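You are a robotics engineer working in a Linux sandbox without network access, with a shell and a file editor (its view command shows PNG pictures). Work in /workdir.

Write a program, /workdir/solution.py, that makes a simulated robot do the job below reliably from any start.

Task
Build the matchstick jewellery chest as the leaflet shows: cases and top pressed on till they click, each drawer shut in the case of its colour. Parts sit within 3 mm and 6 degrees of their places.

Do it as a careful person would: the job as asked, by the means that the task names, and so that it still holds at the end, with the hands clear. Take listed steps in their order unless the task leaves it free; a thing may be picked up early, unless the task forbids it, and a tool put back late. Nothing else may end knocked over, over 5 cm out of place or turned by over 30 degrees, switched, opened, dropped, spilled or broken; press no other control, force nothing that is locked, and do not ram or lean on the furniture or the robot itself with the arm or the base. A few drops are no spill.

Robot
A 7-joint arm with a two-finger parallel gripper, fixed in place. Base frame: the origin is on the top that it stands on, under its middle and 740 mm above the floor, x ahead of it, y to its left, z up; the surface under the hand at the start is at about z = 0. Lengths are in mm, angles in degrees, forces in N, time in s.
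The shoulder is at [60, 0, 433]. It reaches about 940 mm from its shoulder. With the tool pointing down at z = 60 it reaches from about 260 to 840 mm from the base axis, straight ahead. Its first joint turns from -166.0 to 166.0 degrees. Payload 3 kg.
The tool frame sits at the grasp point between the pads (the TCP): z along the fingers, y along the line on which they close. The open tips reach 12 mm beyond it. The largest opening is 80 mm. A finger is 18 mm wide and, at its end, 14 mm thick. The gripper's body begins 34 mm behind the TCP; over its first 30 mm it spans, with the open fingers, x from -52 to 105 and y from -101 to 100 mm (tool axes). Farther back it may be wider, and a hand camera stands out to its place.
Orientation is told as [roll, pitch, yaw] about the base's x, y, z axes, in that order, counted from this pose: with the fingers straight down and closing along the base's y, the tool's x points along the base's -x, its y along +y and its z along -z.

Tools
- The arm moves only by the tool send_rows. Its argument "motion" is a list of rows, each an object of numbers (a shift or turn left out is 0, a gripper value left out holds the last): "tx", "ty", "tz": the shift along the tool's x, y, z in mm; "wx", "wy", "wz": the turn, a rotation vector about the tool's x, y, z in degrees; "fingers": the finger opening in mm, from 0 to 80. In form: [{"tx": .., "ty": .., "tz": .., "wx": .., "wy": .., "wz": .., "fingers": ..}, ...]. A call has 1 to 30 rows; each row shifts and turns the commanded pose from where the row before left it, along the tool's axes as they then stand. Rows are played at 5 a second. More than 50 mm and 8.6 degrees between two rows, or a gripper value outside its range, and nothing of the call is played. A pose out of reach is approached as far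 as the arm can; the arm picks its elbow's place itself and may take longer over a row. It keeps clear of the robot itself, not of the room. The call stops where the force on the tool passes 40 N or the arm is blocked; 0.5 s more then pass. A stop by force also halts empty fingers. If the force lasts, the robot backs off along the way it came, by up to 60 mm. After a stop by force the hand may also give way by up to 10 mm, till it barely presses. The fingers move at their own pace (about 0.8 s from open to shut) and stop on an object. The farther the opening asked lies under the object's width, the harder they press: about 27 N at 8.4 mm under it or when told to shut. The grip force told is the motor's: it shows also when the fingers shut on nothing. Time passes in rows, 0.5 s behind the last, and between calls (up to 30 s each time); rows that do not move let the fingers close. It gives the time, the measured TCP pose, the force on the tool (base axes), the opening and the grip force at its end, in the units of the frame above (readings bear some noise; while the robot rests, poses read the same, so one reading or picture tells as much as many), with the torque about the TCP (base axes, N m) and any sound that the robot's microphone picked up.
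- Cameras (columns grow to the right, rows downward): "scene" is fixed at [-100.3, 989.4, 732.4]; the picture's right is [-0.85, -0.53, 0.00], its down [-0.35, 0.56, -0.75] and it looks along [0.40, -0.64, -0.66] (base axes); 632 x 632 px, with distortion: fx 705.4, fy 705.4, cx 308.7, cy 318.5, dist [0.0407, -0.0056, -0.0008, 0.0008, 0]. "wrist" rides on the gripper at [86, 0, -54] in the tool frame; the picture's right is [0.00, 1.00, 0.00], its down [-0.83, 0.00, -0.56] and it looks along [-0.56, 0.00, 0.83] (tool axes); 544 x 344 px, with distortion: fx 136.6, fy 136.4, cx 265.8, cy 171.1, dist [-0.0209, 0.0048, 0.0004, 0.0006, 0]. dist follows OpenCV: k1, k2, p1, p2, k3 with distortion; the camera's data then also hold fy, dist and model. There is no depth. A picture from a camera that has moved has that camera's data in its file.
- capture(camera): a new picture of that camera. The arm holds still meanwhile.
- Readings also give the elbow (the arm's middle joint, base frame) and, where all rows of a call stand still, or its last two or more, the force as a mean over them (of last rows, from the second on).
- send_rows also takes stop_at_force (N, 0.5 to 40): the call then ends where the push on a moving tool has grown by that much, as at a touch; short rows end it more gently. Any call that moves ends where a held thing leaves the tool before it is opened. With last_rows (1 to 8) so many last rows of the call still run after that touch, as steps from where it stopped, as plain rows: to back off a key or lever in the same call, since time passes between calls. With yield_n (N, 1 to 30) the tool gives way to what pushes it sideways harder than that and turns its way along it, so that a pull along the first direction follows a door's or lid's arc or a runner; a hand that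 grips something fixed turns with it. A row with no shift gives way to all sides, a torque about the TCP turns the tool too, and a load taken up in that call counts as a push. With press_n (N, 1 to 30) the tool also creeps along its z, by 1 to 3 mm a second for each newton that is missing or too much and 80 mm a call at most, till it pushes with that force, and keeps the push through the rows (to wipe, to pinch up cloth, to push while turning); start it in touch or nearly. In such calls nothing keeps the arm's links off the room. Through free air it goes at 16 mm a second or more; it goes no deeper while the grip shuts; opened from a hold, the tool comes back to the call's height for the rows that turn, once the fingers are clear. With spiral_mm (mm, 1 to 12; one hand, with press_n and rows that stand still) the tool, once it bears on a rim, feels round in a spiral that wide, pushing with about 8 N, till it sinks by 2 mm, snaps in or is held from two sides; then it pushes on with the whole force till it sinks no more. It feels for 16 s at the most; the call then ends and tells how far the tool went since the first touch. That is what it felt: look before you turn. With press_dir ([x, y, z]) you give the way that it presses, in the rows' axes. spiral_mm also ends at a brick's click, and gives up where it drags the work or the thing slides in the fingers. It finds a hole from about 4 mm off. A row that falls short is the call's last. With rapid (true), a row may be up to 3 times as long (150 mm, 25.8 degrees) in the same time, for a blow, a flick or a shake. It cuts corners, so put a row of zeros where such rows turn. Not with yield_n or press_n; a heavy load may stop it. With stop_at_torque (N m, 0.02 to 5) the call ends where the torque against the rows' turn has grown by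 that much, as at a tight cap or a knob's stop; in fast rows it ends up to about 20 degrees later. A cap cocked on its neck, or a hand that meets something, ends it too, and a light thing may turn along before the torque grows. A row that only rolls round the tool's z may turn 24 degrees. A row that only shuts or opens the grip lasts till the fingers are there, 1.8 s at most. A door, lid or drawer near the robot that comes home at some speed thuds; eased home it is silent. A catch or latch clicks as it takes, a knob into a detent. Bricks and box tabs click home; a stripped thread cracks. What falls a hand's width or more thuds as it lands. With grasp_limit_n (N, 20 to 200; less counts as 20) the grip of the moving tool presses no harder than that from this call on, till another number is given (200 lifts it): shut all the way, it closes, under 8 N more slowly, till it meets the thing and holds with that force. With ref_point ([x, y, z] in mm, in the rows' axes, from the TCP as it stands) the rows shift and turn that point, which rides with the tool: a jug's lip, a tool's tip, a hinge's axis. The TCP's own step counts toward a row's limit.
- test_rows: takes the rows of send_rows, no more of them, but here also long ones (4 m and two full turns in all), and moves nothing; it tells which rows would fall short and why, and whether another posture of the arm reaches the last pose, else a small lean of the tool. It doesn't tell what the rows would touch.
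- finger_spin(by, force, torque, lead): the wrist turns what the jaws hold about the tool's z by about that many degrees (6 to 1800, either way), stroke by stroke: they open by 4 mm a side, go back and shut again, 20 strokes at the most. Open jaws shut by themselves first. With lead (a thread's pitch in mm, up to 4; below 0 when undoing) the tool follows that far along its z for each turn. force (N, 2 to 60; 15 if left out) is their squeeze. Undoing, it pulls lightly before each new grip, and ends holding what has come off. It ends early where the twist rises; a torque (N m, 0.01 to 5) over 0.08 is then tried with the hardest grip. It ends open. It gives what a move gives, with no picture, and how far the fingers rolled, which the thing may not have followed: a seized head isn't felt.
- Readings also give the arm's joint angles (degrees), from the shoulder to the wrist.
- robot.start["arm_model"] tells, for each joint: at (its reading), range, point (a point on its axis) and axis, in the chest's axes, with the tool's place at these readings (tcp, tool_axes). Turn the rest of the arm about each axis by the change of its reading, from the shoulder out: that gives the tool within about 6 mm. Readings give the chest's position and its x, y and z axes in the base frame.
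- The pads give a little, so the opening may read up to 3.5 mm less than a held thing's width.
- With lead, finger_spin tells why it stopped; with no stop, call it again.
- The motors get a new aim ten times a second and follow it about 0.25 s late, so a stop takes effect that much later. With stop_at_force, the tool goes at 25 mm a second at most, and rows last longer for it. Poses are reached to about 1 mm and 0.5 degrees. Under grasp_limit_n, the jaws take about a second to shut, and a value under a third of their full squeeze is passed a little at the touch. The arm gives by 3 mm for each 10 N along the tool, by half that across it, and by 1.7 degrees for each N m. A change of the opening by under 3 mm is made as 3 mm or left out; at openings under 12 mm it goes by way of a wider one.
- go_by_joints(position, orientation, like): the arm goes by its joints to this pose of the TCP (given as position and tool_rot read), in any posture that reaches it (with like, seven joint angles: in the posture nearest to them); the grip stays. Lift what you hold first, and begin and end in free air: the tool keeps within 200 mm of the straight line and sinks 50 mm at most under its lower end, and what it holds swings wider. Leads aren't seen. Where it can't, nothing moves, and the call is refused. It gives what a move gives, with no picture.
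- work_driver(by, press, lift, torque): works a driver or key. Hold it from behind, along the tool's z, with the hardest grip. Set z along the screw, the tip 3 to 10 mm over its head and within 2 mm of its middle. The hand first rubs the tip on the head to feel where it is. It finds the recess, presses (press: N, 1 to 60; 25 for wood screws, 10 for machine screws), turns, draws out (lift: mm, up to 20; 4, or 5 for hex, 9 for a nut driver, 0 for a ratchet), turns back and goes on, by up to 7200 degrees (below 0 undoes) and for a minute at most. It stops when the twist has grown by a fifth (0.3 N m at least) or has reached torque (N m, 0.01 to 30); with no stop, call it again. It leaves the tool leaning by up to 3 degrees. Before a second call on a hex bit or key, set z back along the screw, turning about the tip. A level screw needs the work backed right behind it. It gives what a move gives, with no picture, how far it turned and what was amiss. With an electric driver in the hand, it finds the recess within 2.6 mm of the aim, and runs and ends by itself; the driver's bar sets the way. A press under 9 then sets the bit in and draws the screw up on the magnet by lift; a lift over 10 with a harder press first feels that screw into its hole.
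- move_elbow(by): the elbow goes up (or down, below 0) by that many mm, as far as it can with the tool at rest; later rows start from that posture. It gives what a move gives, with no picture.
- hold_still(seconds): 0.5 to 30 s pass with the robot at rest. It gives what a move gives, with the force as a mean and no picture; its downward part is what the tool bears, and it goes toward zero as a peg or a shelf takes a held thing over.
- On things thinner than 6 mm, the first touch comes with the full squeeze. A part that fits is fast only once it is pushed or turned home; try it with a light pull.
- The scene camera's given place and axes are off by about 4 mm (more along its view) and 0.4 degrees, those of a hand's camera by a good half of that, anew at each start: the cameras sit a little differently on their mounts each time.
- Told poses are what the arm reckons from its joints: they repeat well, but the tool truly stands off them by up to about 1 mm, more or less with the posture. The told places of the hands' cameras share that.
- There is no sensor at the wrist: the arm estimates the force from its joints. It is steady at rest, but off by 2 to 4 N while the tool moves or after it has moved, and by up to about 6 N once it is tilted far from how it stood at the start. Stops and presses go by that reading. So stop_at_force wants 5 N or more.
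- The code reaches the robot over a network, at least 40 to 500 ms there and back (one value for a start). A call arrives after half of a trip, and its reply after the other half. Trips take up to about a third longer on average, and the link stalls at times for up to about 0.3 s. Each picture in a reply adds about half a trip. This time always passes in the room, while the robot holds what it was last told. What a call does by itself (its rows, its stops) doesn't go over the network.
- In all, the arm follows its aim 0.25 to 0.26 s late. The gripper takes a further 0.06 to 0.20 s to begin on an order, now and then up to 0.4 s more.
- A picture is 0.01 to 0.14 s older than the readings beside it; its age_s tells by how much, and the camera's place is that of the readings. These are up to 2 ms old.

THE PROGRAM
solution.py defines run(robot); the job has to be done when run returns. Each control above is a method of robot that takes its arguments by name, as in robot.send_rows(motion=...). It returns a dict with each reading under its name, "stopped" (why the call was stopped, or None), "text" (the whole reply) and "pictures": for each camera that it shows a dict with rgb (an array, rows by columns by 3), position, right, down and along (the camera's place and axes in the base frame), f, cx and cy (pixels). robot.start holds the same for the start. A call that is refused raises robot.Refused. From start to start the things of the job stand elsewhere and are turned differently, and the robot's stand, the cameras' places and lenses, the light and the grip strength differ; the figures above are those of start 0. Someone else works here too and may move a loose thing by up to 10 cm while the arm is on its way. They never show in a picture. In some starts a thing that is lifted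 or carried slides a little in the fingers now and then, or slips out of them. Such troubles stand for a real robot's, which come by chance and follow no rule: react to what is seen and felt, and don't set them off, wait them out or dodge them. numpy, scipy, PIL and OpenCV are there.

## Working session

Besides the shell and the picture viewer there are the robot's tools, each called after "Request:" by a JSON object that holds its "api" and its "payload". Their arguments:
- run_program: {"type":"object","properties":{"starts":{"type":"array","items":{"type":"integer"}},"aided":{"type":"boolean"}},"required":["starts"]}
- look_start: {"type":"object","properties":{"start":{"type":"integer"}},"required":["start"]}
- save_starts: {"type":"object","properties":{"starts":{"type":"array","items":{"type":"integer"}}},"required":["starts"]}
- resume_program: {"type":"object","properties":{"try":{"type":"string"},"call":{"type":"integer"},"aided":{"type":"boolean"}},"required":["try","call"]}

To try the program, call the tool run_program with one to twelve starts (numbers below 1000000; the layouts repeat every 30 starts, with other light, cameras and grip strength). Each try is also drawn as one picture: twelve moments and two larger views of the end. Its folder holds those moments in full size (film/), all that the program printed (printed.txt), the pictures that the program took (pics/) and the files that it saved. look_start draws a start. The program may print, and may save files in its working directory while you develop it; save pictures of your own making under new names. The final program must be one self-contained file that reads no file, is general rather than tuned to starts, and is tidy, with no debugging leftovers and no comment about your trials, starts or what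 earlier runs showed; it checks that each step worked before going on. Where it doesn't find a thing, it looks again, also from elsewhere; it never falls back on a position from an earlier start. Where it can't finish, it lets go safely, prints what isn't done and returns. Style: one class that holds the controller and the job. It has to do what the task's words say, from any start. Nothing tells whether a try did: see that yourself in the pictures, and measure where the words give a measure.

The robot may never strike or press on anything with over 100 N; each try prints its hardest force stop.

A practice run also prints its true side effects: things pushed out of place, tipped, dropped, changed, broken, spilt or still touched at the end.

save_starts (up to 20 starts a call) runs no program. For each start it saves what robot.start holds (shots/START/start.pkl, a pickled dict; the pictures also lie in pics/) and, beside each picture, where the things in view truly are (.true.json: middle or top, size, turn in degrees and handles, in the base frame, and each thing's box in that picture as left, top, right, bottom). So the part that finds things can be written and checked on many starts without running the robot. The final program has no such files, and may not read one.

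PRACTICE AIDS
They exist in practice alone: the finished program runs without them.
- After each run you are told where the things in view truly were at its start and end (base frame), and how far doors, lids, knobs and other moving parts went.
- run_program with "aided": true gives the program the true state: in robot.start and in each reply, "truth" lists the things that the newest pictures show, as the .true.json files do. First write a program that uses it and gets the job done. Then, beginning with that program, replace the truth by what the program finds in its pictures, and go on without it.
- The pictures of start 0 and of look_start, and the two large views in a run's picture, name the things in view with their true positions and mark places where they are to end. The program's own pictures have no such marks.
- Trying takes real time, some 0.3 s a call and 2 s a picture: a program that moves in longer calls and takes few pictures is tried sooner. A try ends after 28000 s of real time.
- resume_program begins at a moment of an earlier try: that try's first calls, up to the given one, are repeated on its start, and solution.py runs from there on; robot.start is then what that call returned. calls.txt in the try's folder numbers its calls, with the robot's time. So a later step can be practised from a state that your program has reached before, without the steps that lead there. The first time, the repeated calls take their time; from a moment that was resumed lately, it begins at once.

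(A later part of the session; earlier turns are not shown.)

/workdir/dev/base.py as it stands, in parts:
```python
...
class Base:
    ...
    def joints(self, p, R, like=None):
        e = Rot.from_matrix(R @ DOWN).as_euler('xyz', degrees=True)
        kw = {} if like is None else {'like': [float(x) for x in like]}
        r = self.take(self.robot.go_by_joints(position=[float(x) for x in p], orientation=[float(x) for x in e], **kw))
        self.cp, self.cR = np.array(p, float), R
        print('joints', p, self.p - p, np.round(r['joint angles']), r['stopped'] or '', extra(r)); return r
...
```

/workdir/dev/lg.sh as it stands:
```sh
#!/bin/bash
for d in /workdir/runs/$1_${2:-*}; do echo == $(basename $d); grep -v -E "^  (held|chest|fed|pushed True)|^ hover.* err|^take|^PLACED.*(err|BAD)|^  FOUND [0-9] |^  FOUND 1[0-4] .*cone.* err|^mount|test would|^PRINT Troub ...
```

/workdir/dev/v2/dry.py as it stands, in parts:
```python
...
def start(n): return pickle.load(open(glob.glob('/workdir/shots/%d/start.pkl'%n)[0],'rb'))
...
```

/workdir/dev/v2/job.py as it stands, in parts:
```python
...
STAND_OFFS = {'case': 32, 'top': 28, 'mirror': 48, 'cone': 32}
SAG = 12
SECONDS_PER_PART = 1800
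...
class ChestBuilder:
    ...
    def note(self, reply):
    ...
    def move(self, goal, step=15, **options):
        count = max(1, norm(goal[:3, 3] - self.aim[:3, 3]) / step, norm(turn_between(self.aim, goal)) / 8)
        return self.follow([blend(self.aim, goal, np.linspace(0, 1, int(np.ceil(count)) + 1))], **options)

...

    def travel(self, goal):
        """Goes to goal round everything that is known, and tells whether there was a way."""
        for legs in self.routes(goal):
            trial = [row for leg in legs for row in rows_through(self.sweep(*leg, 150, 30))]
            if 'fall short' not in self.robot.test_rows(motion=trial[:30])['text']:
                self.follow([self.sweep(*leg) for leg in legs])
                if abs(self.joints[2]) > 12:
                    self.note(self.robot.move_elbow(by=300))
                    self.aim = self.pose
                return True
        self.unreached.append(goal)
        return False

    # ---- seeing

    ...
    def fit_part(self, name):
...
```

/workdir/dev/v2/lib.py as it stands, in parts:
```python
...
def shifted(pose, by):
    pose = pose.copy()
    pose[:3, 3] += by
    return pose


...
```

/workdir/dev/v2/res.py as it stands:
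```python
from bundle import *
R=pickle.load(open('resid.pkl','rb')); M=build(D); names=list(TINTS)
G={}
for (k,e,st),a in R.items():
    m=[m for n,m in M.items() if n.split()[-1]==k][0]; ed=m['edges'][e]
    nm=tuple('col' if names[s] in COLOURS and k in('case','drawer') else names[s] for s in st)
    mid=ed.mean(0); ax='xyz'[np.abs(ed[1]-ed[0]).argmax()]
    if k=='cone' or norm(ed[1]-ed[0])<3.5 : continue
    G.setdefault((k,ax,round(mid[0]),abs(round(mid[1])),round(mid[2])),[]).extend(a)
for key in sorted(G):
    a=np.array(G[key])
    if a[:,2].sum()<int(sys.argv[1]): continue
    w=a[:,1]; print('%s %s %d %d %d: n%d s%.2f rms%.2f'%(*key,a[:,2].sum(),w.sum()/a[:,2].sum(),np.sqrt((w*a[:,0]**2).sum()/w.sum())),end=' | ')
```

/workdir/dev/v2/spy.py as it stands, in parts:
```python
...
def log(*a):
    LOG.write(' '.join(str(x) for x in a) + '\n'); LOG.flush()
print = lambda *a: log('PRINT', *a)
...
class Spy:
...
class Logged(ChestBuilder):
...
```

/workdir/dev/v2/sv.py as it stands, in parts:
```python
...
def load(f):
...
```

```bash
cp /workdir/dev/solution_044.py /workdir/solution.py; cd /workdir/dev/v2; ../lg.sh 047 "" 22
```

```text
== 047_start1053
DROP red case 2/18 [ -4.7 219.1  68.9] #49
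  FOUND 11 red case [-32.1 255.8   0.3] err [ 0.2  0.1 -0.4] a0 t0/0 1.13
  looked 4 16s True [([-32.0, 256.0, 18.0], 0)]
DROP blue case 3/13 [-21.5  95.8  87.9] #144
  FOUND 25 blue case [-36.7 126.7   0.1] err [ 0.5 -0.  -0.6] a-1 t0/0 1.19
  looked 5 27s True [([-37.0, 127.0, 18.0], 0)]
  travel True 0.8s [ -0.3   0.2 127.5] [115.  32. -48. 142. -43.   8. 115.]
  #296 502s send_rows [197.0, 575.4, 67.8] [-0.1, -1.0, -0.1] 9.1 ['stopped in row 8: the held thing left the tool; the commanded pose is now the meas
PRINT Trouble: the red drawer slipped out of the fingers.
  FOUND 45 red drawer [-69.1 149.    0.3] err [-0.9 -0.6  0.1] a-0 t0/0 1.30
  looked 5 36s True [([-75.0, 150.0, 10.0], 0)]
  #374 694s send_rows [295.2, 587.3, 107.1] [-1.5, 0.6, -0.7] 3.4 ['stopped in row 3: the held thing left the tool; the commanded pose is now the meas
PRINT Trouble: the green drawer slipped out of the fingers.
  FOUND 57 green drawer [ 26.9 161.2   0.3] err [-1.5  0.   0.2] a0 t0/0 1.24
  looked 5 43s True [([22.0, 159.0, 10.0], 0)]
  #553 1058s send_rows [176.4, 427.7, 162.8] [-2.1, 0.1, -0.2] 60.0 ['heard: thud']
DROP yellow drawer 7/13 [-85.8   2.5 119.4] #554
  FOUND 81 yellow drawer [-90.4  25.3   0.6] err [-1.3 -0.4  0.5] a0 t0/0 1.23
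  looked 5 39s True [([-96.0, 26.0, 10.0], 0)]
  #637 1223s send_rows [363.2, 421.8, 211.4] [-1.1, 0.2, 2.0] 0.0 ['stopped in row 6: the held thing left the tool; the commanded pose is now the meas
PRINT Trouble: the mirror slipped out of the fingers.
  FOUND 94 mirror [ 99.9 -40.3  28.4] err [-0.1 -0.2 -0.3] a-90 t90/90 1.34
== 047_start1060
DROP red case 1/18 [-15.7 234.5  59.8] #45
  FOUND 12 red case [-40.7 264.5   0.2] err [-0.6 -0.3  0.1] a-0 t0/0 1.13
  looked 5 27s True [([-40.0, 265.0, 17.0], 0)]
DROP green case 3/13 [18.8 78.5 73.9] #117
  FOUND 22 green case [ 41.1 117.1   0.5] err [0.  0.2 0.5] a-0 t0/0 1.14
  looked 5 26s True [([41.0, 117.0, 17.0], 0)]
DROP top 3/21 [  94.1 -132.3   85.6] #246
  GONE 37 blue drawer err [-1.   0.2  0.7] a0 t0/0
  FOUND 42 blue drawer [ -52.7 -244.7    0.1] err [-1.2  0.5  0.6] a-0 t0/0 1.14
  GONE 52 blue drawer err [-1.2  0.5  0.6] a-0 t0/0
  FOUND 65 top [ 137.8 -155.1    0.3] err [-0.6 -0.1 -0.2] a-0 t0/0 0.98
  looked 30 363s True [([138.0, -155.0, 13.0], 0)]
  travel True 5.4s [  45.4 -247.6   41.8] [ 50.  27.  -7. 155.  52.  21. -10.]
  FOUND 70 blue drawer [ -52.1 -244.6    0.1] err [-0.6  0.6  0.5] a0 t0/0 1.39
DROP red drawer 5/14 [-82.7  64.9  48.8] #447
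  FOUND 77 red drawer [-63.4  94.3   0.5] err [-1.5 -0.5  1. ] a0 t0/0 1.24
  looked 5 33s True [([-69.0, 95.0, 9.0], 0)]
  SLID 93  blue drawer [ 0.2  0.2 -8.3 -0.2] 11.8/0.31 22.1/0.48 22.5/0.48 22.8/0.48 22.9/0.49 22.6/0.48 err [-0.8  0.1  0. ] a0 t0/1
DROP blue drawer 5/14 [-76.7  65.9  96.8] #598
  FOUND 99 blue drawer [-74.   91.7   0.3] err [-1.1 -0.   0.8] a-0 t0/0 1.17
  looked 5 31s True [([-80.0, 92.0, 9.0], 0)]
  LEANS 0.5 121 [-0.3  0.1 -1.1  0.2] 5.3/0.25 18.8/0.36 err [-0.6  0.2 -1.1] a0 t1/0
== 047_start1061
  SLID 12  green case [-2.4  0.3 -0.2 -0.5] 41.7/0.61 41.1/0.61 40.9/0.61 5.9/0.23 43.4/0.63 43.1/0.63 err [0.1 0.6 0. ] a-0 t0/0
  #140 235s send_rows [297.3, 469.6, 194.5] [-0.9, 0.4, -0.6] 72.0 ['heard: thud']
DROP yellow case 11/17 [ 10.2  44.7 146.6] #141
  FOUND 25 yellow case [ 22.6 199.3  29.3] err [0.2 0.4 0.2] a141 t90/90 1.27
  looked 5 27s True [([22.0, 182.0, 29.0], 90)]
DROP top 2/20 [ 108.3 -143.7   68.3] #229
  FOUND 37 top [ 129.2 -155.6    0.3] err [ 0.1  0.4 -0.3] a-0 t0/0 1.34
  looked 5 38s True [([129.0, -156.0, 13.0], 0)]
  #273 509s send_rows [392.1, 294.2, 144.5] [0.2, -1.2, -0.5] 4.6 ['stopped in row 6: the held thing left the tool; the commanded pose is now the meas
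PRINT Trouble: the top slipped out of the fingers.
  FOUND 44 top [ 125.2 -146.8    0.3] err [ 0.2  0.2 -0.3] a0 t0/0 1.32
  looked 5 38s True [([125.0, -147.0, 13.0], 0)]
  PRESSED True 22N
  travel True 5.2s [ -54.6 -145.1   40. ] [ 62.  30. -10. 159. -29. -10. -98.]
  travel True 8.2s [-67.8 150.   39.7] [ 69.  46.   5. 112.  -9.  23. -99.]
  #483 950s send_rows [308.2, 602.7, 84.7] [1.3, -1.0, 0.0] 6.3 ['stopped in row 28: the held thing left the tool; the commanded pose is now the measu
PRINT Trouble: the blue drawer slipped out of the fingers.
  FOUND 70 blue drawer [ 42.3 158.1   0.2] err [-0.4  0.   0.6] a0 t0/0 1.42
  looked 5 34s True [([36.0, 158.0, 9.0], 0)]
  SLID 74  blue drawer [-0.8  0.2 -3.1 -1.2] 31.1/0.56 39.7/0.65 38.9/0.64 43.8/0.70 43.7/0.70 43.8/0.70 BAD [-0.1 -0.8 -1.4] a0 t1/5
  LEANS 7.8 94 [ 2.7  1.7 -0.1  0.2] 9.4/0.34 14.5/0.36 BAD [ 1.6  1.6 -0.2] a0 t8/0
PRINT The chest is built.
== 047_start1062
DROP green case 4/12 [ 3.7 81.2 77.1] #74
  FOUND 29 green case [ 20.1 104.    0.1] err [-0.4  0.8 -0.3] a-0 t0/0 1.05
  looked 18 96s True [([21.0, 103.0, 17.0], 0)]
  SLID 49  red drawer [-1.2  0.2 -2.9 -5.5] 24.8/0.51 27.8/0.57 26.9/0.56 37.8/0.61 37.8/0.61 37.6/0.61 err [-0.   0.5 -0.3] a0 t6/7
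  travel True 7.9s [-68.  150.   39.7] [ 67.  46.   7. 111. -12.  23. -97.]
  SLID 56  green drawer [ 0.   0.2 -1.5  1. ] 13.6/0.37 18.5/0.46 18.3/0.45 17.7/0.45 17.6/0.44 err [-0.4  0.8 -0.3] a-0 t1/0
  LEANS 0.8 61 [-0.7 -0.2  0.6  0.1] 63.0/0.32 75.8/0.36 err [-0.1  0.6  0.2] a0 t1/0
  SLID 66  blue drawer [-1.   0.2 -4.2 -0.9] 24.3/0.50 30.4/0.61 29.9/0.60 36.8/0.60 37.0/0.60 36.8/0.60 BAD [ 0.1  0.5 -1.5] a0 t1/5
  #485 903s send_rows [333.3, 280.6, 68.2] [0.3, 0.5, -1.6] 10.2 ['stopped in row 6: the held thing left the tool; the commanded pose is now the measu
PRINT Trouble: the yellow drawer slipped out of the fingers.
  FOUND 77 yellow drawer [  47.  -144.9   -0. ] err [-0.5  0.9  0.1] a-0 t0/0 1.31
  looked 5 37s True [([40.0, -146.0, 9.0], 0)]
  #544 1030s send_rows [186.2, 425.2, 168.8] [-0.1, -1.9, 1.6] 59.8 ['heard: thud']
DROP yellow drawer 9/13 [-76.4  -0.4 125.6] #545
  FOUND 85 yellow drawer [-92.9   5.3   0.2] err [-0.4  0.8  0.3] a-0 t0/0 1.20
  looked 5 37s True [([-99.0, 4.0, 9.0], 0)]
PRINT The chest is built.
END cpu 427
== 047_start1069
DROP red case 13/18 [ 1.8 22.  51.7] #48
  FOUND 12 red case [10.4 90.8  5.4] err [ 0.4  0.1 -0.6] a-1 t9/10 1.11
  looked 5 28s True [([11.0, 93.0, 23.0], 10)]
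DROP green case 0/13 [ 54.1 121.5  51.4] #119
  FOUND 22 green case [ 59.5 131.1   0.1] err [ 0.7 -0.3 -0.6] a-0 t0/0 1.19
  looked 5 27s True [([59.0, 131.0, 18.0], 0)]
  SLID 32  yellow case [ -0.1   0.  -13.5   0.1] 6.1/0.22 9.4/0.26 36.5/0.61 36.9/0.62 36.5/0.61 36.5/0.61 36.5/0.61 err [ 0.3 -0.6 -0.4] a-1 t0/0
  SLID 37  top [ 0.8  0.2 -3.3  1.2] 4.9/0.20 15.7/0.30 15.3/0.30 2.0/0.17 16.6/0.31 17.0/0.31 16.7/0.31 16.5/0.31 16.8/0.31 err [-0.2  0.5 -0.8] a-0 
  travel True 9.3s [ -54.7 -144.8   40. ] [ 64.  32. -17. 155. -58. -11. -72.]
  travel True 6.9s [-67.8 150.   39.7] [ 65.  46.   8. 111. -15.  24. -95.]
DROP green drawer 6/14 [-99.3  48.9  45.5] #367
  FOUND 56 green drawer [-83.3  66.9   0.4] err [-1.  -0.4  0.2] a-0 t1/0 1.13
  looked 5 33s True [([-89.0, 67.0, 10.0], 0)]
  JAM (-46.5, 0, 1.3) [-49.4   0.8   1.8] [-7.   0.7  1.9]
  #480 968s send_rows [189.9, 436.2, 144.3] [2.0, 0.8, 3.5] 60.0 ['heard: thud']
DROP blue drawer 8/14 [-72.2  11.7 101.5] #481
  FOUND 73 blue drawer [-85.9  27.5   0.6] err [-0.6  0.1  0.4] a0 t1/0 1.16
  looked 5 38s True [([-92.0, 27.0, 10.0], 0)]
 hover 74 blue drawer 1.17/0.60 BAD [-0.7 -0.4  1.1] a0 t3/0
  SLID 75  blue drawer [ -0.8  -0.1 -12.2   0.2] 18.3/0.42 25.8/0.57 26.2/0.58 27.5/0.55 26.3/0.49 25.3/0.54 err [-0.5  0.1  0.3] a0 t0/2
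  #630 1284s send_rows [336.0, 416.1, 243.9] [1.0, 0.7, 0.5] 70.0 ['heard: thud']
DROP mirror 5/12 [ 49.4  -8.6 175.4] #631
== 047_start1081
DROP red case 2/18 [-25.4 245.9  61.4] #45
  FOUND 11 red case [-40.  264.4   0.3] err [ 0.   0.1 -0. ] a0 t0/0 1.29
  looked 4 18s True [([-40.0, 264.0, 17.0], 0)]
DROP blue case 3/14 [-13.1 106.6  99.3] #147
  FOUND 25 blue case [-25.7 126.9  -0.1] err [ 0.2 -0.3 -0.4] a-0 t0/0 1.32
  looked 5 26s True [([-26.0, 127.0, 17.0], 0)]
  travel True 0.7s [-10.4   0.3 127.4] [ 78.  32. -50. 144. -36.  10. 115.]
  #453 804s send_rows [428.4, 246.3, 163.4] [0.2, -1.8, -0.9] 60.1 ['heard: thud']
DROP yellow drawer 7/13 [-83.6   2.4 119.7] #454
  FOUND 67 yellow drawer [-89.3  29.9   0.1] err [-0.4 -0.4  0.3] a-0 t0/0 1.40
  looked 5 43s True [([-96.0, 30.0, 9.0], 0)]
PRINT The chest is built.
END cpu 319
```

View /workdir/runs/047_start1069/film.png

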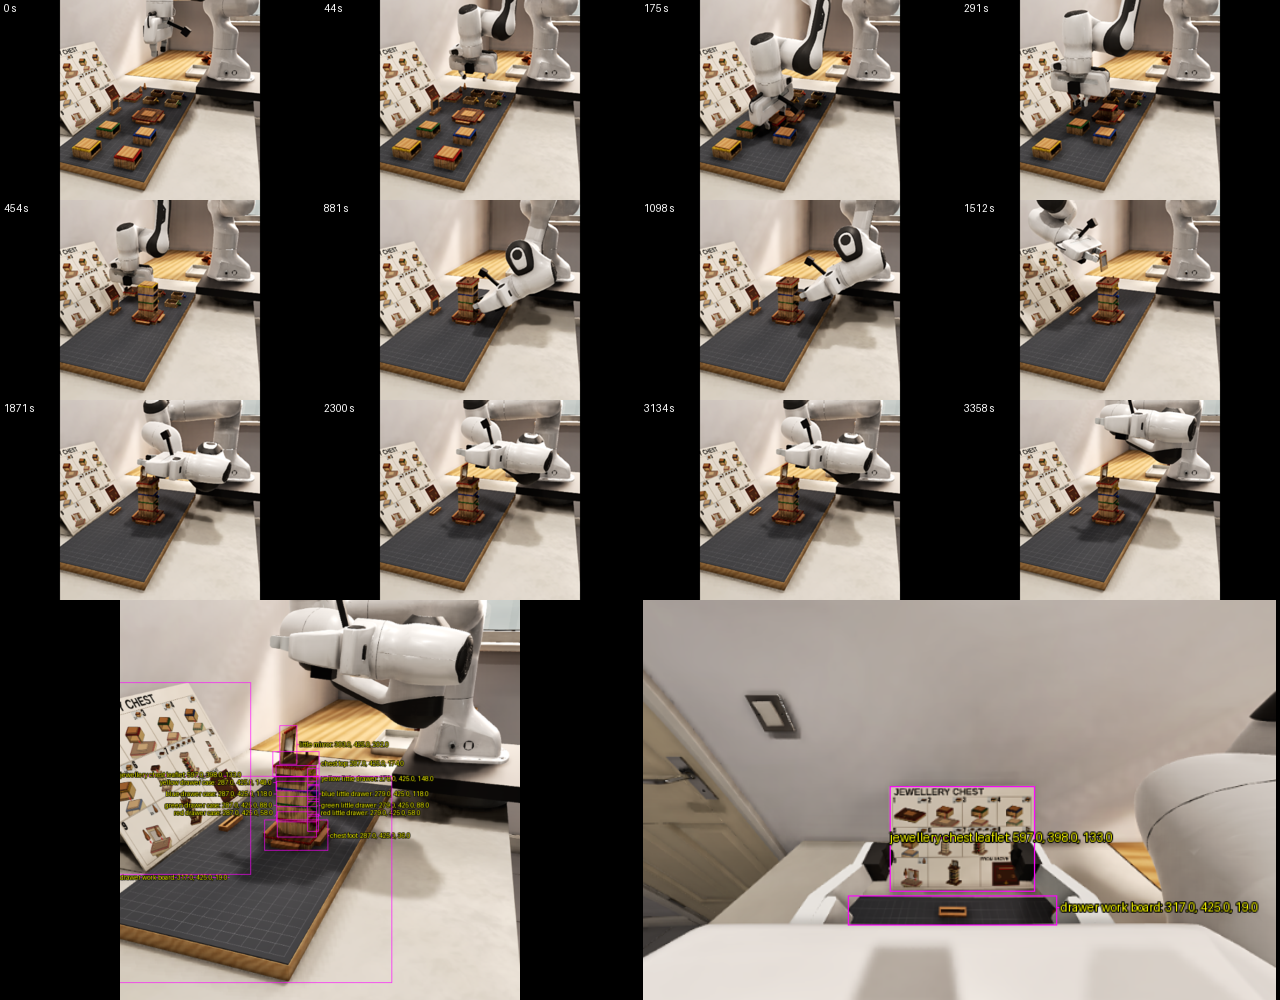

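```bash
cd /workdir/runs/047_start1069; n=$(grep -n "DROP mirror" log.txt | head -1 | cut -d: -f1); wc -l log.txt; tail -n +$n log.txt | cut -c1-190 | head -70; echo ...; grep -n PRINT log.txt
```

```text
2733 log.txt
DROP mirror 5/12 [ 49.4  -8.6 175.4] #631
PRINT Trouble: dropped.
  FOUND 99 mirror [113.   -5.6   3.6] err [-0.3 -0.8  0.2] a0 t81/81 1.14
  looked 9 40s True [([81.0, -4.0, 9.0], 81)]
PUSH mirror [113.   -5.6   3.6] #678
  pushed to [ 81.5 -86.1  70. ] [-0.3 40.  -0.3 82.8]
  FOUND 104 mirror [ 116.4 -143.5    3.5] err [-0.4 -0.1 -0.3] a0 t90/90 1.27
  looked 5 22s True [([84.0, -144.0, 4.0], 90)]
take mirror [13.2 -0.  42. ] [  0.4 -25.   -0.   97.2] #708 t1466
 hover 105 mirror 1.02/0.30 err [-1.   0.3  0.1] a1 t90/90
  held 107  mirror [ 0.6 -0.  -0.   0.2] 17.8/0.48 17.6/0.48 17.6/0.49 17.7/0.49 8.7/0.34 17.8/0.48 17.8/0.49 BAD [3.4 0.  4.4] a0 t0/5
  chest 107 [-0.5  0.4  0.   0.5] 8.5/0.23 10.2/0.24 
  held 108  mirror [ 0. -0.  0.  0.] 14.3/0.41 14.7/0.42 14.4/0.42 14.2/0.42 6.5/0.31 19.2/0.52 19.2/0.49 17.5/0.48 17.9/0.50 9.0/0.39 19.1/0.49 BAD [4.1 0.4 4.7] a-0 t0/5
  chest 108 [-0.8  0.3  0.   0.7] 10.0/0.22 12.7/0.24 
  #748 1549s send_rows [318.8, 425.1, 190.7] [1.3, 4.2, 1.8] 32.0 ['stopped in row 1: the held thing left the tool; the commanded pose is now the measured one']
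PRINT Trouble: the mirror slipped out of the fingers.
  #751 1554s send_rows [319.0, 424.9, 226.1] [0.2, 3.1, 0.2] 13.0 ['heard: thud']
  FOUND 113 mirror [115.7 212.7   3.3] err [-0.2 -0.1 -0.5] a-1 t90/90 1.32
  looked 5 20s True [([122.0, 180.0, 4.0], 90)]
take mirror [-11.2  -0.   55. ] [100.3   5.    0.    4.5] #773 t1587
 hover 114 mirror 1.32/0.52 err [-0.1 -0.2 -0.2] a-1 t90/90
  travel True 26.8s [  7.3   0.4 245.1] [  2.  94.  64. 145. 164. 149. -78.]
  held 116 same mirror [ 0.3 -0.  -0.2  0. ] 8.8/0.33 err [-0.1  0.1  0.1] a-0 t0/1
  chest 116 [-0.3  0.5  0.   0.6] 2.2/0.31 2.3/0.32 
  held 117  mirror [ 0.1  0.  -0.1  0.2] 7.9/0.31 9.1/0.34 8.7/0.33 10.0/0.34 10.1/0.34 9.1/0.32 10.1/0.34 err [0.1 0.4 0.2] a-0 t0/0
  chest 117 [-0.3  0.3 -0.   0.6] 6.3/0.50 6.3/0.50 
  pushed False [0.4 0.2 0.5] 10N
  pushed False [0.4 0.2 0.5] 10N
  chest 118 [-0.3  0.4 -0.   0.6] 1.7/0.33 1.7/0.34 
PLACED mirror 118 [-1.9 -0.1 -3.5  0.  -1.1 -0. ] BAD [ 3.2  0.2 -1. ] a-0 t0/7 #808 t1687
  #809 test would fall short: row 5, 6, 7, 8, 9, 10, 11, 12, 13, 14 (row 5: joint 2, 5 at its end (1 is at the s
  #810 test would fall short: row 5, 6, 7, 8, 9, 10, 11, 12, 13 (row 5: joint 2, 5 at its end (1 is at the shoul
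  #811 test would fall short: row 5, 6, 7, 8, 9, 10, 11, 12, 13 (row 5: the arm would meet the robot's body; sho
  #812 test would fall short: row 6, 7, 8, 9, 10, 11, 12, 13 (row 6: joint 2, 5 at its end (1 is at the shoulder
  #813 test would fall short: row 3, 4, 5, 6, 7, 8, 9, 10, 11, 12 (row 3: joint 2, 5 at its end (1 is at the sho
  #814 test would fall short: row 4, 5, 6, 7, 8, 9, 10, 11, 12, 13 (row 4: joint 2, 5 at its end (1 is at the sh
  #815 test would fall short: row 1, 2, 3, 4, 5, 6, 7, 8, 9, 10, 11, 12, 13, 14 (row 1: joint 2, 5 at its end (1
  #816 test would fall short: row 3, 4, 5, 6, 7, 8, 9, 10, 11, 12, 13 (row 3: joint 2, 5 at its end (1 is at the
  #817 test would fall short: row 4, 5, 6, 7, 8, 9, 10, 11, 12, 13 (row 4: joint 2, 5 at its end (1 is at the sh
  #818 test would fall short: row 2, 3, 4, 5, 6, 7, 8, 9, 10, 11, 12, 13 (row 2: joint 2, 5 at its end (1 is at 
  #819 test would fall short: row 3, 4, 5, 6, 7, 8, 9, 10, 11, 12, 13 (row 3: joint 2, 5 at its end (1 is at the
  #820 test would fall short: row 1, 2, 3, 4, 5, 6, 7, 8, 9, 10, 11, 12, 13 (row 1: joint 2, 5 at its end (1 is 
  travel False 6.7s [128.9  87.6 250.3] [  1.  97.  63. 143. 162. 148. -77.]
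  #821 test would fall short: row 5, 6, 7, 8, 9, 10, 11, 12 (row 5: joint 2, 5 at its end (1 is at the shoulder)
  #822 test would fall short: row 4, 5, 6, 7, 8, 9, 10, 11, 12, 13 (row 4: joint 2, 5 at its end (1 is at the sh
  #823 test would fall short: row 1, 2, 3, 4, 5, 6, 7, 8, 9, 10, 11, 12, 13 (row 1: joint 2, 5 at its end (1 is 
  #824 test would fall short: row 6, 7, 8, 9, 10, 11, 12, 13 (row 6: joint 2, 5 at its end (1 is at the shoulder
  #825 test would fall short: row 2, 3, 5, 6, 7, 8, 9, 10, 11, 12, 13, 14 (row 2: joint 2, 5 at its end (1 is at
  #826 test would fall short: row 5, 6, 7, 8, 9, 10, 11, 12 (row 5: joint 2, 5 at its end (1 is at the shoulder)
  #827 test would fall short: row 3, 4, 5, 6, 7, 8, 9, 10, 11, 12 (row 3: joint 2, 5 at its end (1 is at the sho
  #828 test would fall short: row 5, 6, 7, 8, 9, 10, 11, 12, 13 (row 5: joint 2, 5 at its end (1 is at the shoul
  #829 test would fall short: row 3, 4, 5, 6, 7, 8, 9, 10, 11, 12 (row 3: joint 2, 5 at its end (1 is at the sho
  #830 test would fall short: row 5, 6, 7, 8, 9, 10, 11, 12 (row 5: joint 2, 5 at its end (1 is at the shoulder)
  #831 test would fall short: row 1, 2, 3, 4, 5, 6, 7, 8, 9, 10, 11, 12, 13 (row 1: joint 2, 5 at its end (1 is 
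  #832 test would fall short: row 5, 6, 7, 8, 9, 10, 11, 12, 13, 14 (row 5: joint 2, 5 at its end (1 is at the s
  travel False 6.6s [128.9  72.  231.1] [  1.  97.  63. 143. 162. 148. -77.]
  #833 test would fall short: row 5, 6, 7, 8, 9, 10, 11, 12, 13, 14, 15, 16 (row 5: joint 2, 5 at its end (1 is 
  #834 test would fall short: row 5, 6, 7, 8, 9, 10, 11, 12, 13, 14, 15 (row 5: joint 2, 5 at its end (1 is at t
  #835 test would fall short: row 3, 4, 5, 6, 7, 8, 9, 10, 11, 12, 13, 14, 15, 16 (row 3: joint 2, 5 at its end 
  #836 test would fall short: row 8, 9, 10, 11, 12, 13, 14, 15, 16, 17 (row 8: joint 2, 5 at its end (1 is at th
  #837 test would fall short: row 3, 4, 5, 6, 7, 8, 9, 10, 11, 12, 13, 14, 15, 16 (row 3: joint 2, 5 at its end 
  #838 test would fall short: row 8, 9, 10, 11, 12, 13, 14, 15, 16 (row 8: joint 2, 5 at its end (1 is at the sh
  #839 test would fall short: row 9, 10, 11, 12, 13, 14, 15, 16, 17 (row 9: joint 2, 5 at its end (1 is at the s
  #840 test would fall short: row 8, 9, 10, 11, 12, 13, 14, 15, 16 (row 8: joint 2, 5 at its end (1 is at the sh
  #841 test would fall short: row 8, 9, 10, 11, 12, 13, 14, 15, 16 (row 8: joint 2, 5 at its end (1 is at the sh
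  #842 test would fall short: row 9, 10, 11, 12, 13, 14, 15 (row 9: joint 2, 5 at its end (1 is at the shoulder)
  #843 test would fall short: row 11, 12, 13, 14, 15, 16, 17 (row 11: joint 2, 5 at its end (1 is at the shoulde
  #844 test would fall short: row 10, 11, 12, 13, 14, 15, 16 (row 10: joint 2, 5 at its end (1 is at the shoulde
  travel False 6.8s [ 42.9   1.6 250.3] [  1.  97.  63. 143. 162. 148. -77.]
  #845 test would fall short: row 5, 6, 7, 8, 9, 10, 11, 12, 13 (row 5: joint 2, 5 at its end (1 is at the shoul
...
8:PRINT Trouble: dropped.
24:PRINT Trouble: dropped.
96:PRINT Trouble: dropped.
127:PRINT Trouble: dropped.
167:PRINT Trouble: dropped.
181:PRINT Trouble: the mirror slipped out of the fingers.
1054:PRINT Trouble: the mirror is not on its seat.
2730:PRINT Trouble: the mirror is not in sight.
2732:PRINT Stopped, as the search for the mirror takes too long. Not done: mirror, left cone, right cone.
```

```bash
cd /workdir/dev/v2; ../lg.sh 047 start1053 60 | tail -n +23; ../lg.sh 047 start1060 60 | tail -n +23; cat sv.py | head -30
```

```text
  FOUND 94 mirror [ 99.9 -40.3  28.4] err [-0.1 -0.2 -0.3] a-90 t90/90 1.34
  looked 5 21s True [([101.0, -73.0, 29.0], 90)]
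  #679 1304s send_rows [382.6, 355.2, 168.1] [-1.9, -1.2, 0.5] 0.0 ['stopped in row 4: the held thing left the tool; the commanded pose is now the mea
PRINT Trouble: the mirror slipped out of the fingers.
  FOUND 101 mirror [ 98.9 -61.9  28.4] err [ 0.   0.2 -0.2] a-89 t90/90 1.32
  looked 5 21s True [([100.0, -95.0, 29.0], 90)]
PRINT The chest is built.
END cpu 480
  LEANS 0.5 121 [-0.3  0.1 -1.1  0.2] 5.3/0.25 18.8/0.36 err [-0.6  0.2 -1.1] a0 t1/0
  pushed False [-0.3  0.8  8.3] 8N
DROP right cone 3/24 [  79.3 -189.6  126.1] #822
  FOUND 128 right cone [ 110.  -219.5    0.1] err [ 0.6 -0.4 -0.4] a0 t0/0 1.25
  looked 4 10s True [([109.0, -219.0, 18.0], 0), ([-11.0, 26.0, 167.0], 0)]
  pushed False [-0.3  0.5  8.3] 10N
PRINT The chest is built.
END cpu 772
"""sv.py RUN START ks [cols scale overlay crop]: montage of snaps with the state's outlines"""
import sys,glob,pickle,cv2,numpy as np
from lib import *
def snapfiles(run,start): return sorted(glob.glob('/workdir/runs/%03d_start%s/snap_*.pkl'%(int(run),start)))
def load(f):
    s=pickle.load(open(f,'rb')); c=s['cam']; c['rgb']=cv2.imdecode(np.frombuffer(c['png'],np.uint8),1)
    b=ChestBuilder.__new__(ChestBuilder); b.__dict__.update({k:v for k,v in s.items() if k not in('cam','truth','tag','call')}); b.random=np.random.default_rng(0)
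    class R:
        def capture(self,camera): return {'pictures':{'wrist':c}}
        def hold_still(self,seconds): return None
    if norm(b.mount[:3,3])<20:
        b.mount=b.mount@inv(b.pose)@develop(c)['place']
    b.note=lambda r: r; b.__dict__.setdefault('unreached',[]); b.first_look=None; b.__dict__.setdefault('holder_emptied','mirror' in b.built or b.held=='mirror' or len(b.built)==10 and 'mirror' in b.lost)
    b.robot=R(); return b,b.picture(),s
def drawn(b,v,bodies,scale=2,gamma=0.75):
    im=cv2.resize((255*(np.clip(v['rgb'],0,255)/255)**gamma).astype(np.uint8),None,fx=scale,fy=scale,interpolation=cv2.INTER_CUBIC)
    for name,pose,col in bodies:
        w=b.setting(v,name)
        pts=outline(w,MODELS[name],pose,w['others'])[0]
        for x,y in project(v,pts): im[int(round((y+.5)*scale-.5)),int(round((x+.5)*scale-.5))]=col
    return im
def montage(ims,cols,path='/workdir/tmp/a.png'):
    while len(ims)%cols: ims.append(ims[0]*0)
    cv2.imwrite(path,np.vstack([np.hstack(ims[i:i+cols]) for i in range(0,len(ims),cols)])[...,::-1])
if __name__=='__main__':
    fs=snapfiles(*sys.argv[1:3]); a=sys.argv+[None]*5; ims=[]; sc=float(a[5] or 1)
    for k in eval(sys.argv[3]):
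        b,v,s=load(fs[k]); bodies=[]
        if a[6]=='1':
            bodies=[(n,p,(0,255,255)) for n,p in b.places().items()]+([(b.held,b.pose@b.in_hand,(255,0,255))] if b.held else [])
```

```bash
cd /workdir/dev/v2; export OMP_NUM_THREADS=1; python sv.py 47 1069 "(105,106,107,108,114,115,116,117,118)" 3 1.6 1 "(130,60,400,290)"; python - <<'E'
import pickle
print(pickle.load(open('/workdir/shots/0/start.pkl','rb'))['arm_model']['range'])
E
cat spy.py | cut -c1-200 | head -60
```

```text
[[-164.0, 164.0], [-99.0, 99.0], [-164.0, 164.0], [6.0, 174.0], [-164.0, 164.0], [-33.0, 179.0], [-209.0, 119.0]]


import pickle, traceback, time
LOG = open('log.txt', 'w')
np.set_printoptions(suppress=True, precision=1, linewidth=200)
def log(*a):
    LOG.write(' '.join(str(x) for x in a) + '\n'); LOG.flush()
print = lambda *a: log('PRINT', *a)
KNOWN = ('time_s','position','tool_rot','ft_force','torque','opening','gripper_force','joint angles','elbow','joints allow','chest','mean force')
def extra(r): return [l for l in r['text'].split('\n') if not l.startswith(KNOWN + ('stops so far',))]
TRUE = {'foot': 'chest foot', 'top': 'chest top', 'mirror': 'little mirror', 'left cone': 'ring cone', 'right cone': 'ring cone'}
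for c in COLOURS:
    TRUE[c + ' case'] = c + ' drawer case'; TRUE[c + ' drawer'] = c + ' little drawer'
def vec(T): return np.r_[T[:3, 3], turn_between(np.eye(4), T)]
class Spy:
    Refused = property(lambda s: s.r.Refused)
    def __init__(s, robot): s.r = robot; s.start = robot.start; s.n = 0; s.truth = robot.start.get('truth', []); s.t = 0; s.shot = None
    def __getattr__(s, k):
        f = getattr(s.r, k)
        def g(**kw):
            r = f(**kw); s.n += 1; s.t = r.get('time_s', s.t)
            if r.get('truth') is not None: s.truth = r['truth']
            e = extra(r)
            if k == 'capture': s.shot = r['pictures'][kw['camera']]
            elif k == 'test_rows':
                if 'fall short' in r['text']: log('  #%d test' % s.n, r['text'][:100].replace('\n', ' '))
            elif e and k != 'hold_still' and not (k == 'move_elbow' and 'out of reach' in e[0]) and e != ['heard: snap']: log('  #%d %.0fs' % (s.n, s.t), k, r['position'], r['ft_force'], r['opening'],
            return r
        return g
_search = search
FITS = []; DRIFT = []; RATED = []
def search(*a, **k):
    f = _search(*a, **k); FITS.append(f); return f
class Logged(ChestBuilder):
    nsnap = 0
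    def state(self): return {k: (dict(v) if isinstance(v, dict) else list(v) if isinstance(v, list) else v) for k, v in self.__dict__.items() if k not in ('robot', 'random', 'first_look')}
    def picture(self):
        import inspect
        p0 = self.pose; v = super().picture(); DRIFT.append(norm((p0 - self.pose)[:3, 3])); st = [f.function for f in inspect.stack()[1:7]]
        tag = next((f for f in st if f in ('calibrate', 'seems_seated', 'look_down_on', 'take', 'put_down', 'put_on', 'shut', 'recover', 'line_up', 'bring', 'feed', 'slide_in')), st[0])
        c = dict(self.robot.shot); c['png'] = cv2.imencode('.png', c.pop('rgb'))[1].tobytes()
        pickle.dump(dict(self.state(), cam=c, truth=self.robot.truth, tag=tag, call=self.robot.n), open('snap_%03d_wrist_%s.pkl' % (self.nsnap, tag), 'wb')); self.nsnap += 1
        return v
    def err(self, name, pose):
        ts = [t for t in self.robot.truth if t['name'] == TRUE[name]]
        if not ts: return ''
        c = moved(pose, np.array(BOUNDS[kind(name)]).mean(1)); t = min(ts, key=lambda t: norm(c - t['centre']))
        d = (c - t['centre']) @ self.board[:3, :3]; a = 0 if kind(name) == 'cone' else (heading(pose) - t['yaw'] - 90 + 180) % 360 - 180
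        bad = norm(d) > 3.5 or (abs(a) > 3 and t['tilt'] < 45) or abs(tilt(pose) - t['tilt']) > 3
        return ('BAD' if bad else 'err') + ' %s a%.0f t%.0f/%d' % (d, a, tilt(pose), t['tilt'])
    def calibrate(self):
        r = super().calibrate(); log('mount', self.mount[:3, 3].round(2).tolist(), 'board', self.board[:3, 3], '%.2f' % heading(self.board), self.err('foot', self.foot)); return r
    def found(self, name, pose):
        e = self.err(name, pose); super().found(name, pose)
        if self.built[1:] or len(self.lost) < 2 or e.startswith('BAD'): log('  FOUND', self.nsnap - 1, name, vec(inv(self.board) @ pose)[:3], e, '%.2f' % next(r for r, p in RATED[::-1] if p is pose))
    def take_stock(self, views):
        super().take_stock(views); log('take stock', self.nsnap, 'cpu %.0f' % time.process_time())
        if self.lost: log('  NOT IN STOCK', list(self.lost))
    def track_down(self, name):
        n = self.nsnap; t = time.process_time()
```

View /workdir/tmp/a.png

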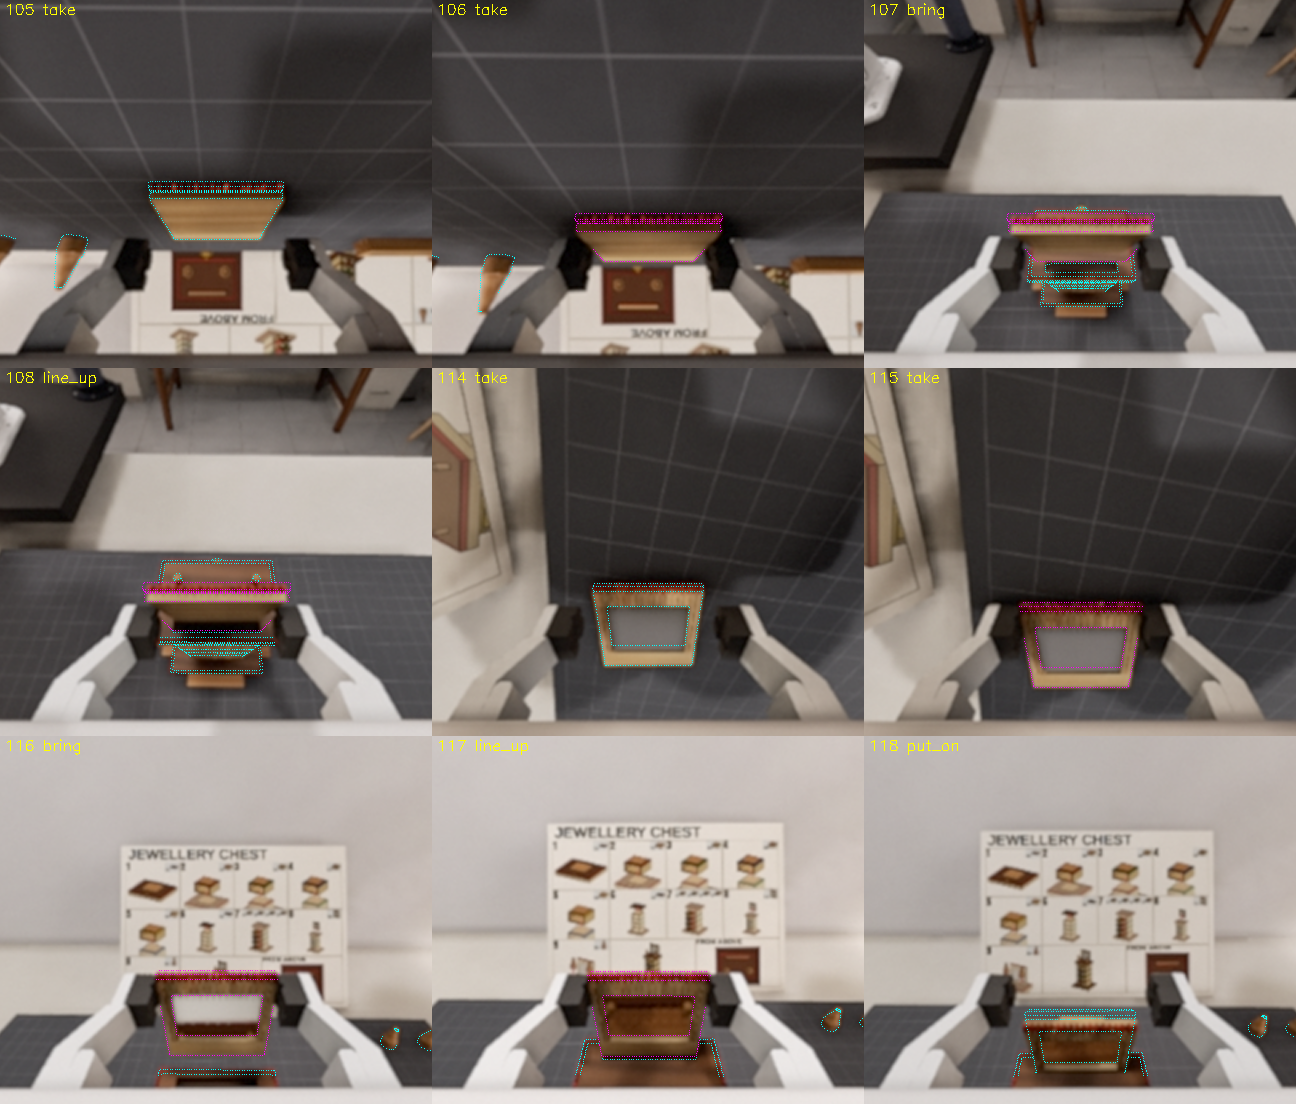

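```bash
cd /workdir/dev/v2; export OMP_NUM_THREADS=1; python - <<'E'
s=open('job.py').read()
def rep(a,b):
    global s
    assert s.count(a)==1,a
    s=s.replace(a,b)
rep('''    def travel(self, goal):
''','''    def unwind(self):
        """If a joint is at its end, lifts the hand high and returns to the first posture. Tells whether it did."""
        start = self.robot.start
        if np.abs(self.joints[:, None] - start['arm_model']['range'])[:6].min() > 4:
            return False
        self.move(shifted(self.aim, (0, 0, max(0, ALOFT - self.aim[2, 3]))))
        self.note(self.robot.go_by_joints(position=[*start['position'][:2], ALOFT], orientation=start['tool_rot'],
                                          like=start['joint angles']))
        self.aim = self.pose
        return True

    def travel(self, goal):
''')
rep('''                return True
        self.unreached.append(goal)
''','''                return True
            if self.unwind():
                return self.travel(goal)
        self.unreached.append(goal)
''')
open('job.py','w').write(s)
E
grep -n "^SAG" *.py; sed -i 's/^SAG = 12$/SAG = 12\nALOFT = 420/' job.py models.py; grep -n "^ALOFT" *.py; ls /workdir/runs/047_start1069/snap_11[6-9]*; sed -n 803,812p /workdir/runs/047_start1069/calls.txt; sed -n 60,140p spy.py | cut -c1-170; cat make.py
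```

```text
job.py:18:SAG = 12
job_039.py:17:SAG = 12
job_040.py:17:SAG = 12
job_041.py:18:SAG = 12
job_046.py:18:SAG = 12
lib.py:545:SAG = 12
lib_old.py:520:SAG = 12
lib_prev.py:522:SAG = 12
job.py:19:ALOFT = 420
/workdir/runs/047_start1069/snap_116_wrist_bring.pkl
/workdir/runs/047_start1069/snap_117_wrist_line_up.pkl
/workdir/runs/047_start1069/snap_118_wrist_put_on.pkl
803 1681.5 s send_rows
804 1682.5 s send_rows
805 1683.6 s send_rows
806 1685.7 s send_rows
807 1686.9 s hold_still
808 1687.2 s capture
809 1691.8 s test_rows
810 1692.7 s test_rows
811 1693.5 s test_rows
812 1694.4 s test_rows
        n = self.nsnap; t = time.process_time()
        try: super().track_down(name)
        finally:
            ts = [t for t in self.robot.truth if t['name'] == TRUE[name]]
            log('  looked', self.nsnap - n, '%.0fs' % (time.process_time() - t), name in self.loose, [(moved(inv(self.board), np.array(t['centre'])).round().tolist(), t['
    def locate(self, views, name, pose):
        r = super().locate(views, name, pose); self.last_best = (r[0], FITS[-1]['support']); RATED.append(r); return r
    def survey(self, view, skip=None):
        import inspect
        before = set(self.loose); super().survey(view, skip); f = inspect.stack()[1]
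        if f.function == 'take':
            n = f.frame.f_locals['name']; log(' hover', self.nsnap - 1, n, '%.2f/%.2f' % self.last_best, n in self.loose and self.err(n, self.loose[n]))
        for n in before - set(self.loose): log('  GONE', self.nsnap - 1, n, self.err(n, self.lost[n]))
    def see_held(self, view):
        FITS.clear(); old = self.in_hand; r = super().see_held(view); about = frame(self.pose[:3, 3], heading(self.pose))
        d = vec(inv(about) @ self.pose @ self.in_hand @ inv(old) @ inv(self.pose) @ about)
        log('  held' if r else '  SLID', self.nsnap - 1, 'same' * int(self.looks_as_taken(view)), self.held, d[[0, 1, 2, 4]], ' '.join('%.1f/%.2f' % (f['score'], f['suppo
    def see_chest(self, view):
        FITS.clear(); old = self.foot; r = super().see_chest(view)
        log('  LEANS %.1f' % tilt(r) if r is not self.foot else '  chest', self.nsnap - 1, vec(inv(self.board) @ r)[[0, 1, 2, 5]], ' '.join('%.1f/%.2f' % (f['score'], f['
    def feed(self, name, offset):
        f0 = self.force; r = super().feed(name, offset); log('  fed' if r else '  JAM', offset, vec(inv(self.foot @ SEATS[name]) @ self.pose @ self.in_hand)[:3], (self.fo
    def push_clear(self, name):
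        log('PUSH', name, vec(inv(self.board) @ self.loose[name])[:3], '#%d' % self.robot.n); super().push_clear(name); log('  pushed to', vec(inv(self.board) @ self.pose
    def see_placed(self, name, view):
        r = super().see_placed(name, view); log('PLACED', name, self.nsnap - 1, r is not None and vec(r), self.err(name, self.foot @ SEATS[name]), '#%d t%.0f' % (self.rob
    def push_down(self, force, free):
        super().push_down(force, free); r = self.clicked
        if self.held: log('  pushed', r, vec(inv(self.foot @ SEATS[self.held]) @ self.pose @ self.in_hand)[:3], '%.0fN' % (self.force[2] - free))
        else: log('  PRESSED', r, '%.0fN' % (self.force[2] - free))
        return r
    def take(self, name, *choice):
        log('take', name, choice[1][:3, 3], np.array(self.angles(choice[0] @ choice[1])) - (heading(self.board), 0, 0, 0), '#%d t%.0f' % (self.robot.n, self.robot.t)); re
    def travel(self, goal):
        t = time.process_time(); r = super().travel(goal); t = time.process_time() - t
        if t > 4 or abs(self.joints[2]) > 40 or not r: log('  travel', r, '%.1fs' % t, vec(inv(self.board) @ goal)[:3], self.joints.round())
        return r
def run(robot):
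    try: Logged(Spy(robot)).build(); log('END cpu %.0f drift %.2f %.2f' % (time.process_time(), np.median(DRIFT or [0]), max(DRIFT or [0])))
    except Exception: log(traceback.format_exc())
import sys
geo=open('geo.py').read(); vis=open('vis.py').read().split('\n',2)[2]; mod=open('models.py').read().split('\n',1)[1]
out=geo.rstrip('\n')+'\n\n'+vis.rstrip('\n')+'\n\n\n'+mod+open('job.py').read()
open('lib.py','w').write(out)
open('/workdir/solution.py','w').write(out+''.join(open(f).read() for f in sys.argv[1:]))
```

```bash
cd /workdir/dev/v2; export OMP_NUM_THREADS=1; cat > mkres.py <<'E'
"""mkres.py SNAP: writes res.py, which goes on from the state in a snap"""
import sys,pickle,base64
s=pickle.load(open(sys.argv[1],'rb')); st=pickle.load(open('/workdir/shots/0/start.pkl','rb'))
s={k:v for k,v in s.items() if k not in('cam','truth','tag','call')}
st={k:st[k] for k in ('arm_model','chest position','position','tool_rot','joint angles')}
open('res.py','w').write('''
import base64
def run(robot):
    state, start = pickle.loads(base64.b64decode(%r))
    b = Logged.__new__(Logged); b.__dict__.update(state); b.random = np.random.default_rng(0); b.first_look = None
    b.robot = Spy(robot); b.robot.start = start
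    try:
        for name in ('mirror', 'left cone', 'right cone'): b.fit_part(name)
        log('BUILT')
    except Exception: log(traceback.format_exc())
''' % base64.b64encode(pickle.dumps((s,st))).decode())
E
python mkres.py /workdir/runs/047_start1069/snap_118_wrist_put_on.pkl; python - <<'E'
s=open('spy.py').read()
if 'def unwind' not in s:
    s=s.replace("    def travel(self, goal):","    def unwind(self):\n        j = self.joints; r = super().unwind()\n        if r: log('UNWOUND', j.round(), self.joints.round(), '#%d' % self.robot.n)\n        return r\n    def travel(self, goal):")
open('spy.py','w').write(s)
E
python make.py spy.py res.py
```

```text
(no output)
```

Request:
{"api": "resume_program", "payload": {"try": "047_start1069", "call": 806, "aided": true}}

```text
start 1069: the program ran to its end; ended at 1827 s after 81 calls; force stops 0; side effects: none; picture: runs/048_start1069/film.png
truly, at the start (base frame, mm): red little drawer middle [328.0, 180.0, 36.0], turned -90.0 degrees; green little drawer middle [228.0, 280.0, 36.0], turned -90.0 degrees; blue little drawer middle [228.0, 180.0, 36.0], turned -90.0 degrees; yellow little drawer middle [328.0, 280.0, 36.0], turned -90.0 degrees; little mirror middle [429.0, 425.0, 60.0], turned -90.0 degrees; ring cone middle [425.0, 175.0, 45.0], turned -90.0 degrees; ring cone middle [425.0, 120.0, 45.0], turned -90.0 degrees; red drawer case middle [237.0, 705.0, 44.0], turned -90.0 degrees; green drawer case middle [367.0, 585.0, 44.0], turned -90.0 degrees; blue drawer case middle [237.0, 585.0, 44.0], turned -90.0 degrees; yellow drawer case middle [367.0, 705.0, 44.0], turned -90.0 degrees; chest top middle [425.0, 265.0, 40.0], turned -90.0 degrees; chest foot middle [287.0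, 425.0, 36.0], turned -90.0 degrees; drawer work board middle [317.0, 425.0, 19.0], turned -90.0 degrees; jewellery chest leaflet middle [597.0, 398.0, 133.0], turned -89.0 degrees
truly, at the end (base frame, mm): red little drawer middle [279.0, 425.0, 58.0], turned -90.0 degrees; green little drawer middle [279.0, 425.0, 88.0], turned -90.0 degrees; blue little drawer middle [279.0, 425.0, 118.0], turned -89.0 degrees; yellow little drawer middle [278.0, 425.0, 148.0], turned -89.0 degrees; little mirror middle [303.0, 425.0, 202.0], turned -89.0 degrees; ring cone middle [275.0, 452.0, 194.0], turned -27.0 degrees; ring cone middle [276.0, 398.0, 194.0], turned -21.0 degrees; red drawer case middle [287.0, 425.0, 58.0], turned -90.0 degrees; green drawer case middle [287.0, 425.0, 88.0], turned -90.0 degrees; blue drawer case middle [287.0, 425.0, 118.0], turned -89.0 degrees; yellow drawer case middle [287.0, 425.0, 148.0], turned -89.0 degrees; chest top middle [287.0, 425.0, 174.0], turned -89.0 degrees; chest foot middle [287.0, 425.0, 36.0], turned -90.0 degrees; drawer work board middle [317.0, 425.0, 19.0], turned -90.0 degrees; jewellery chest leaflet middle [597.0, 398.0, 133.0], turned -89.0 degrees
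```

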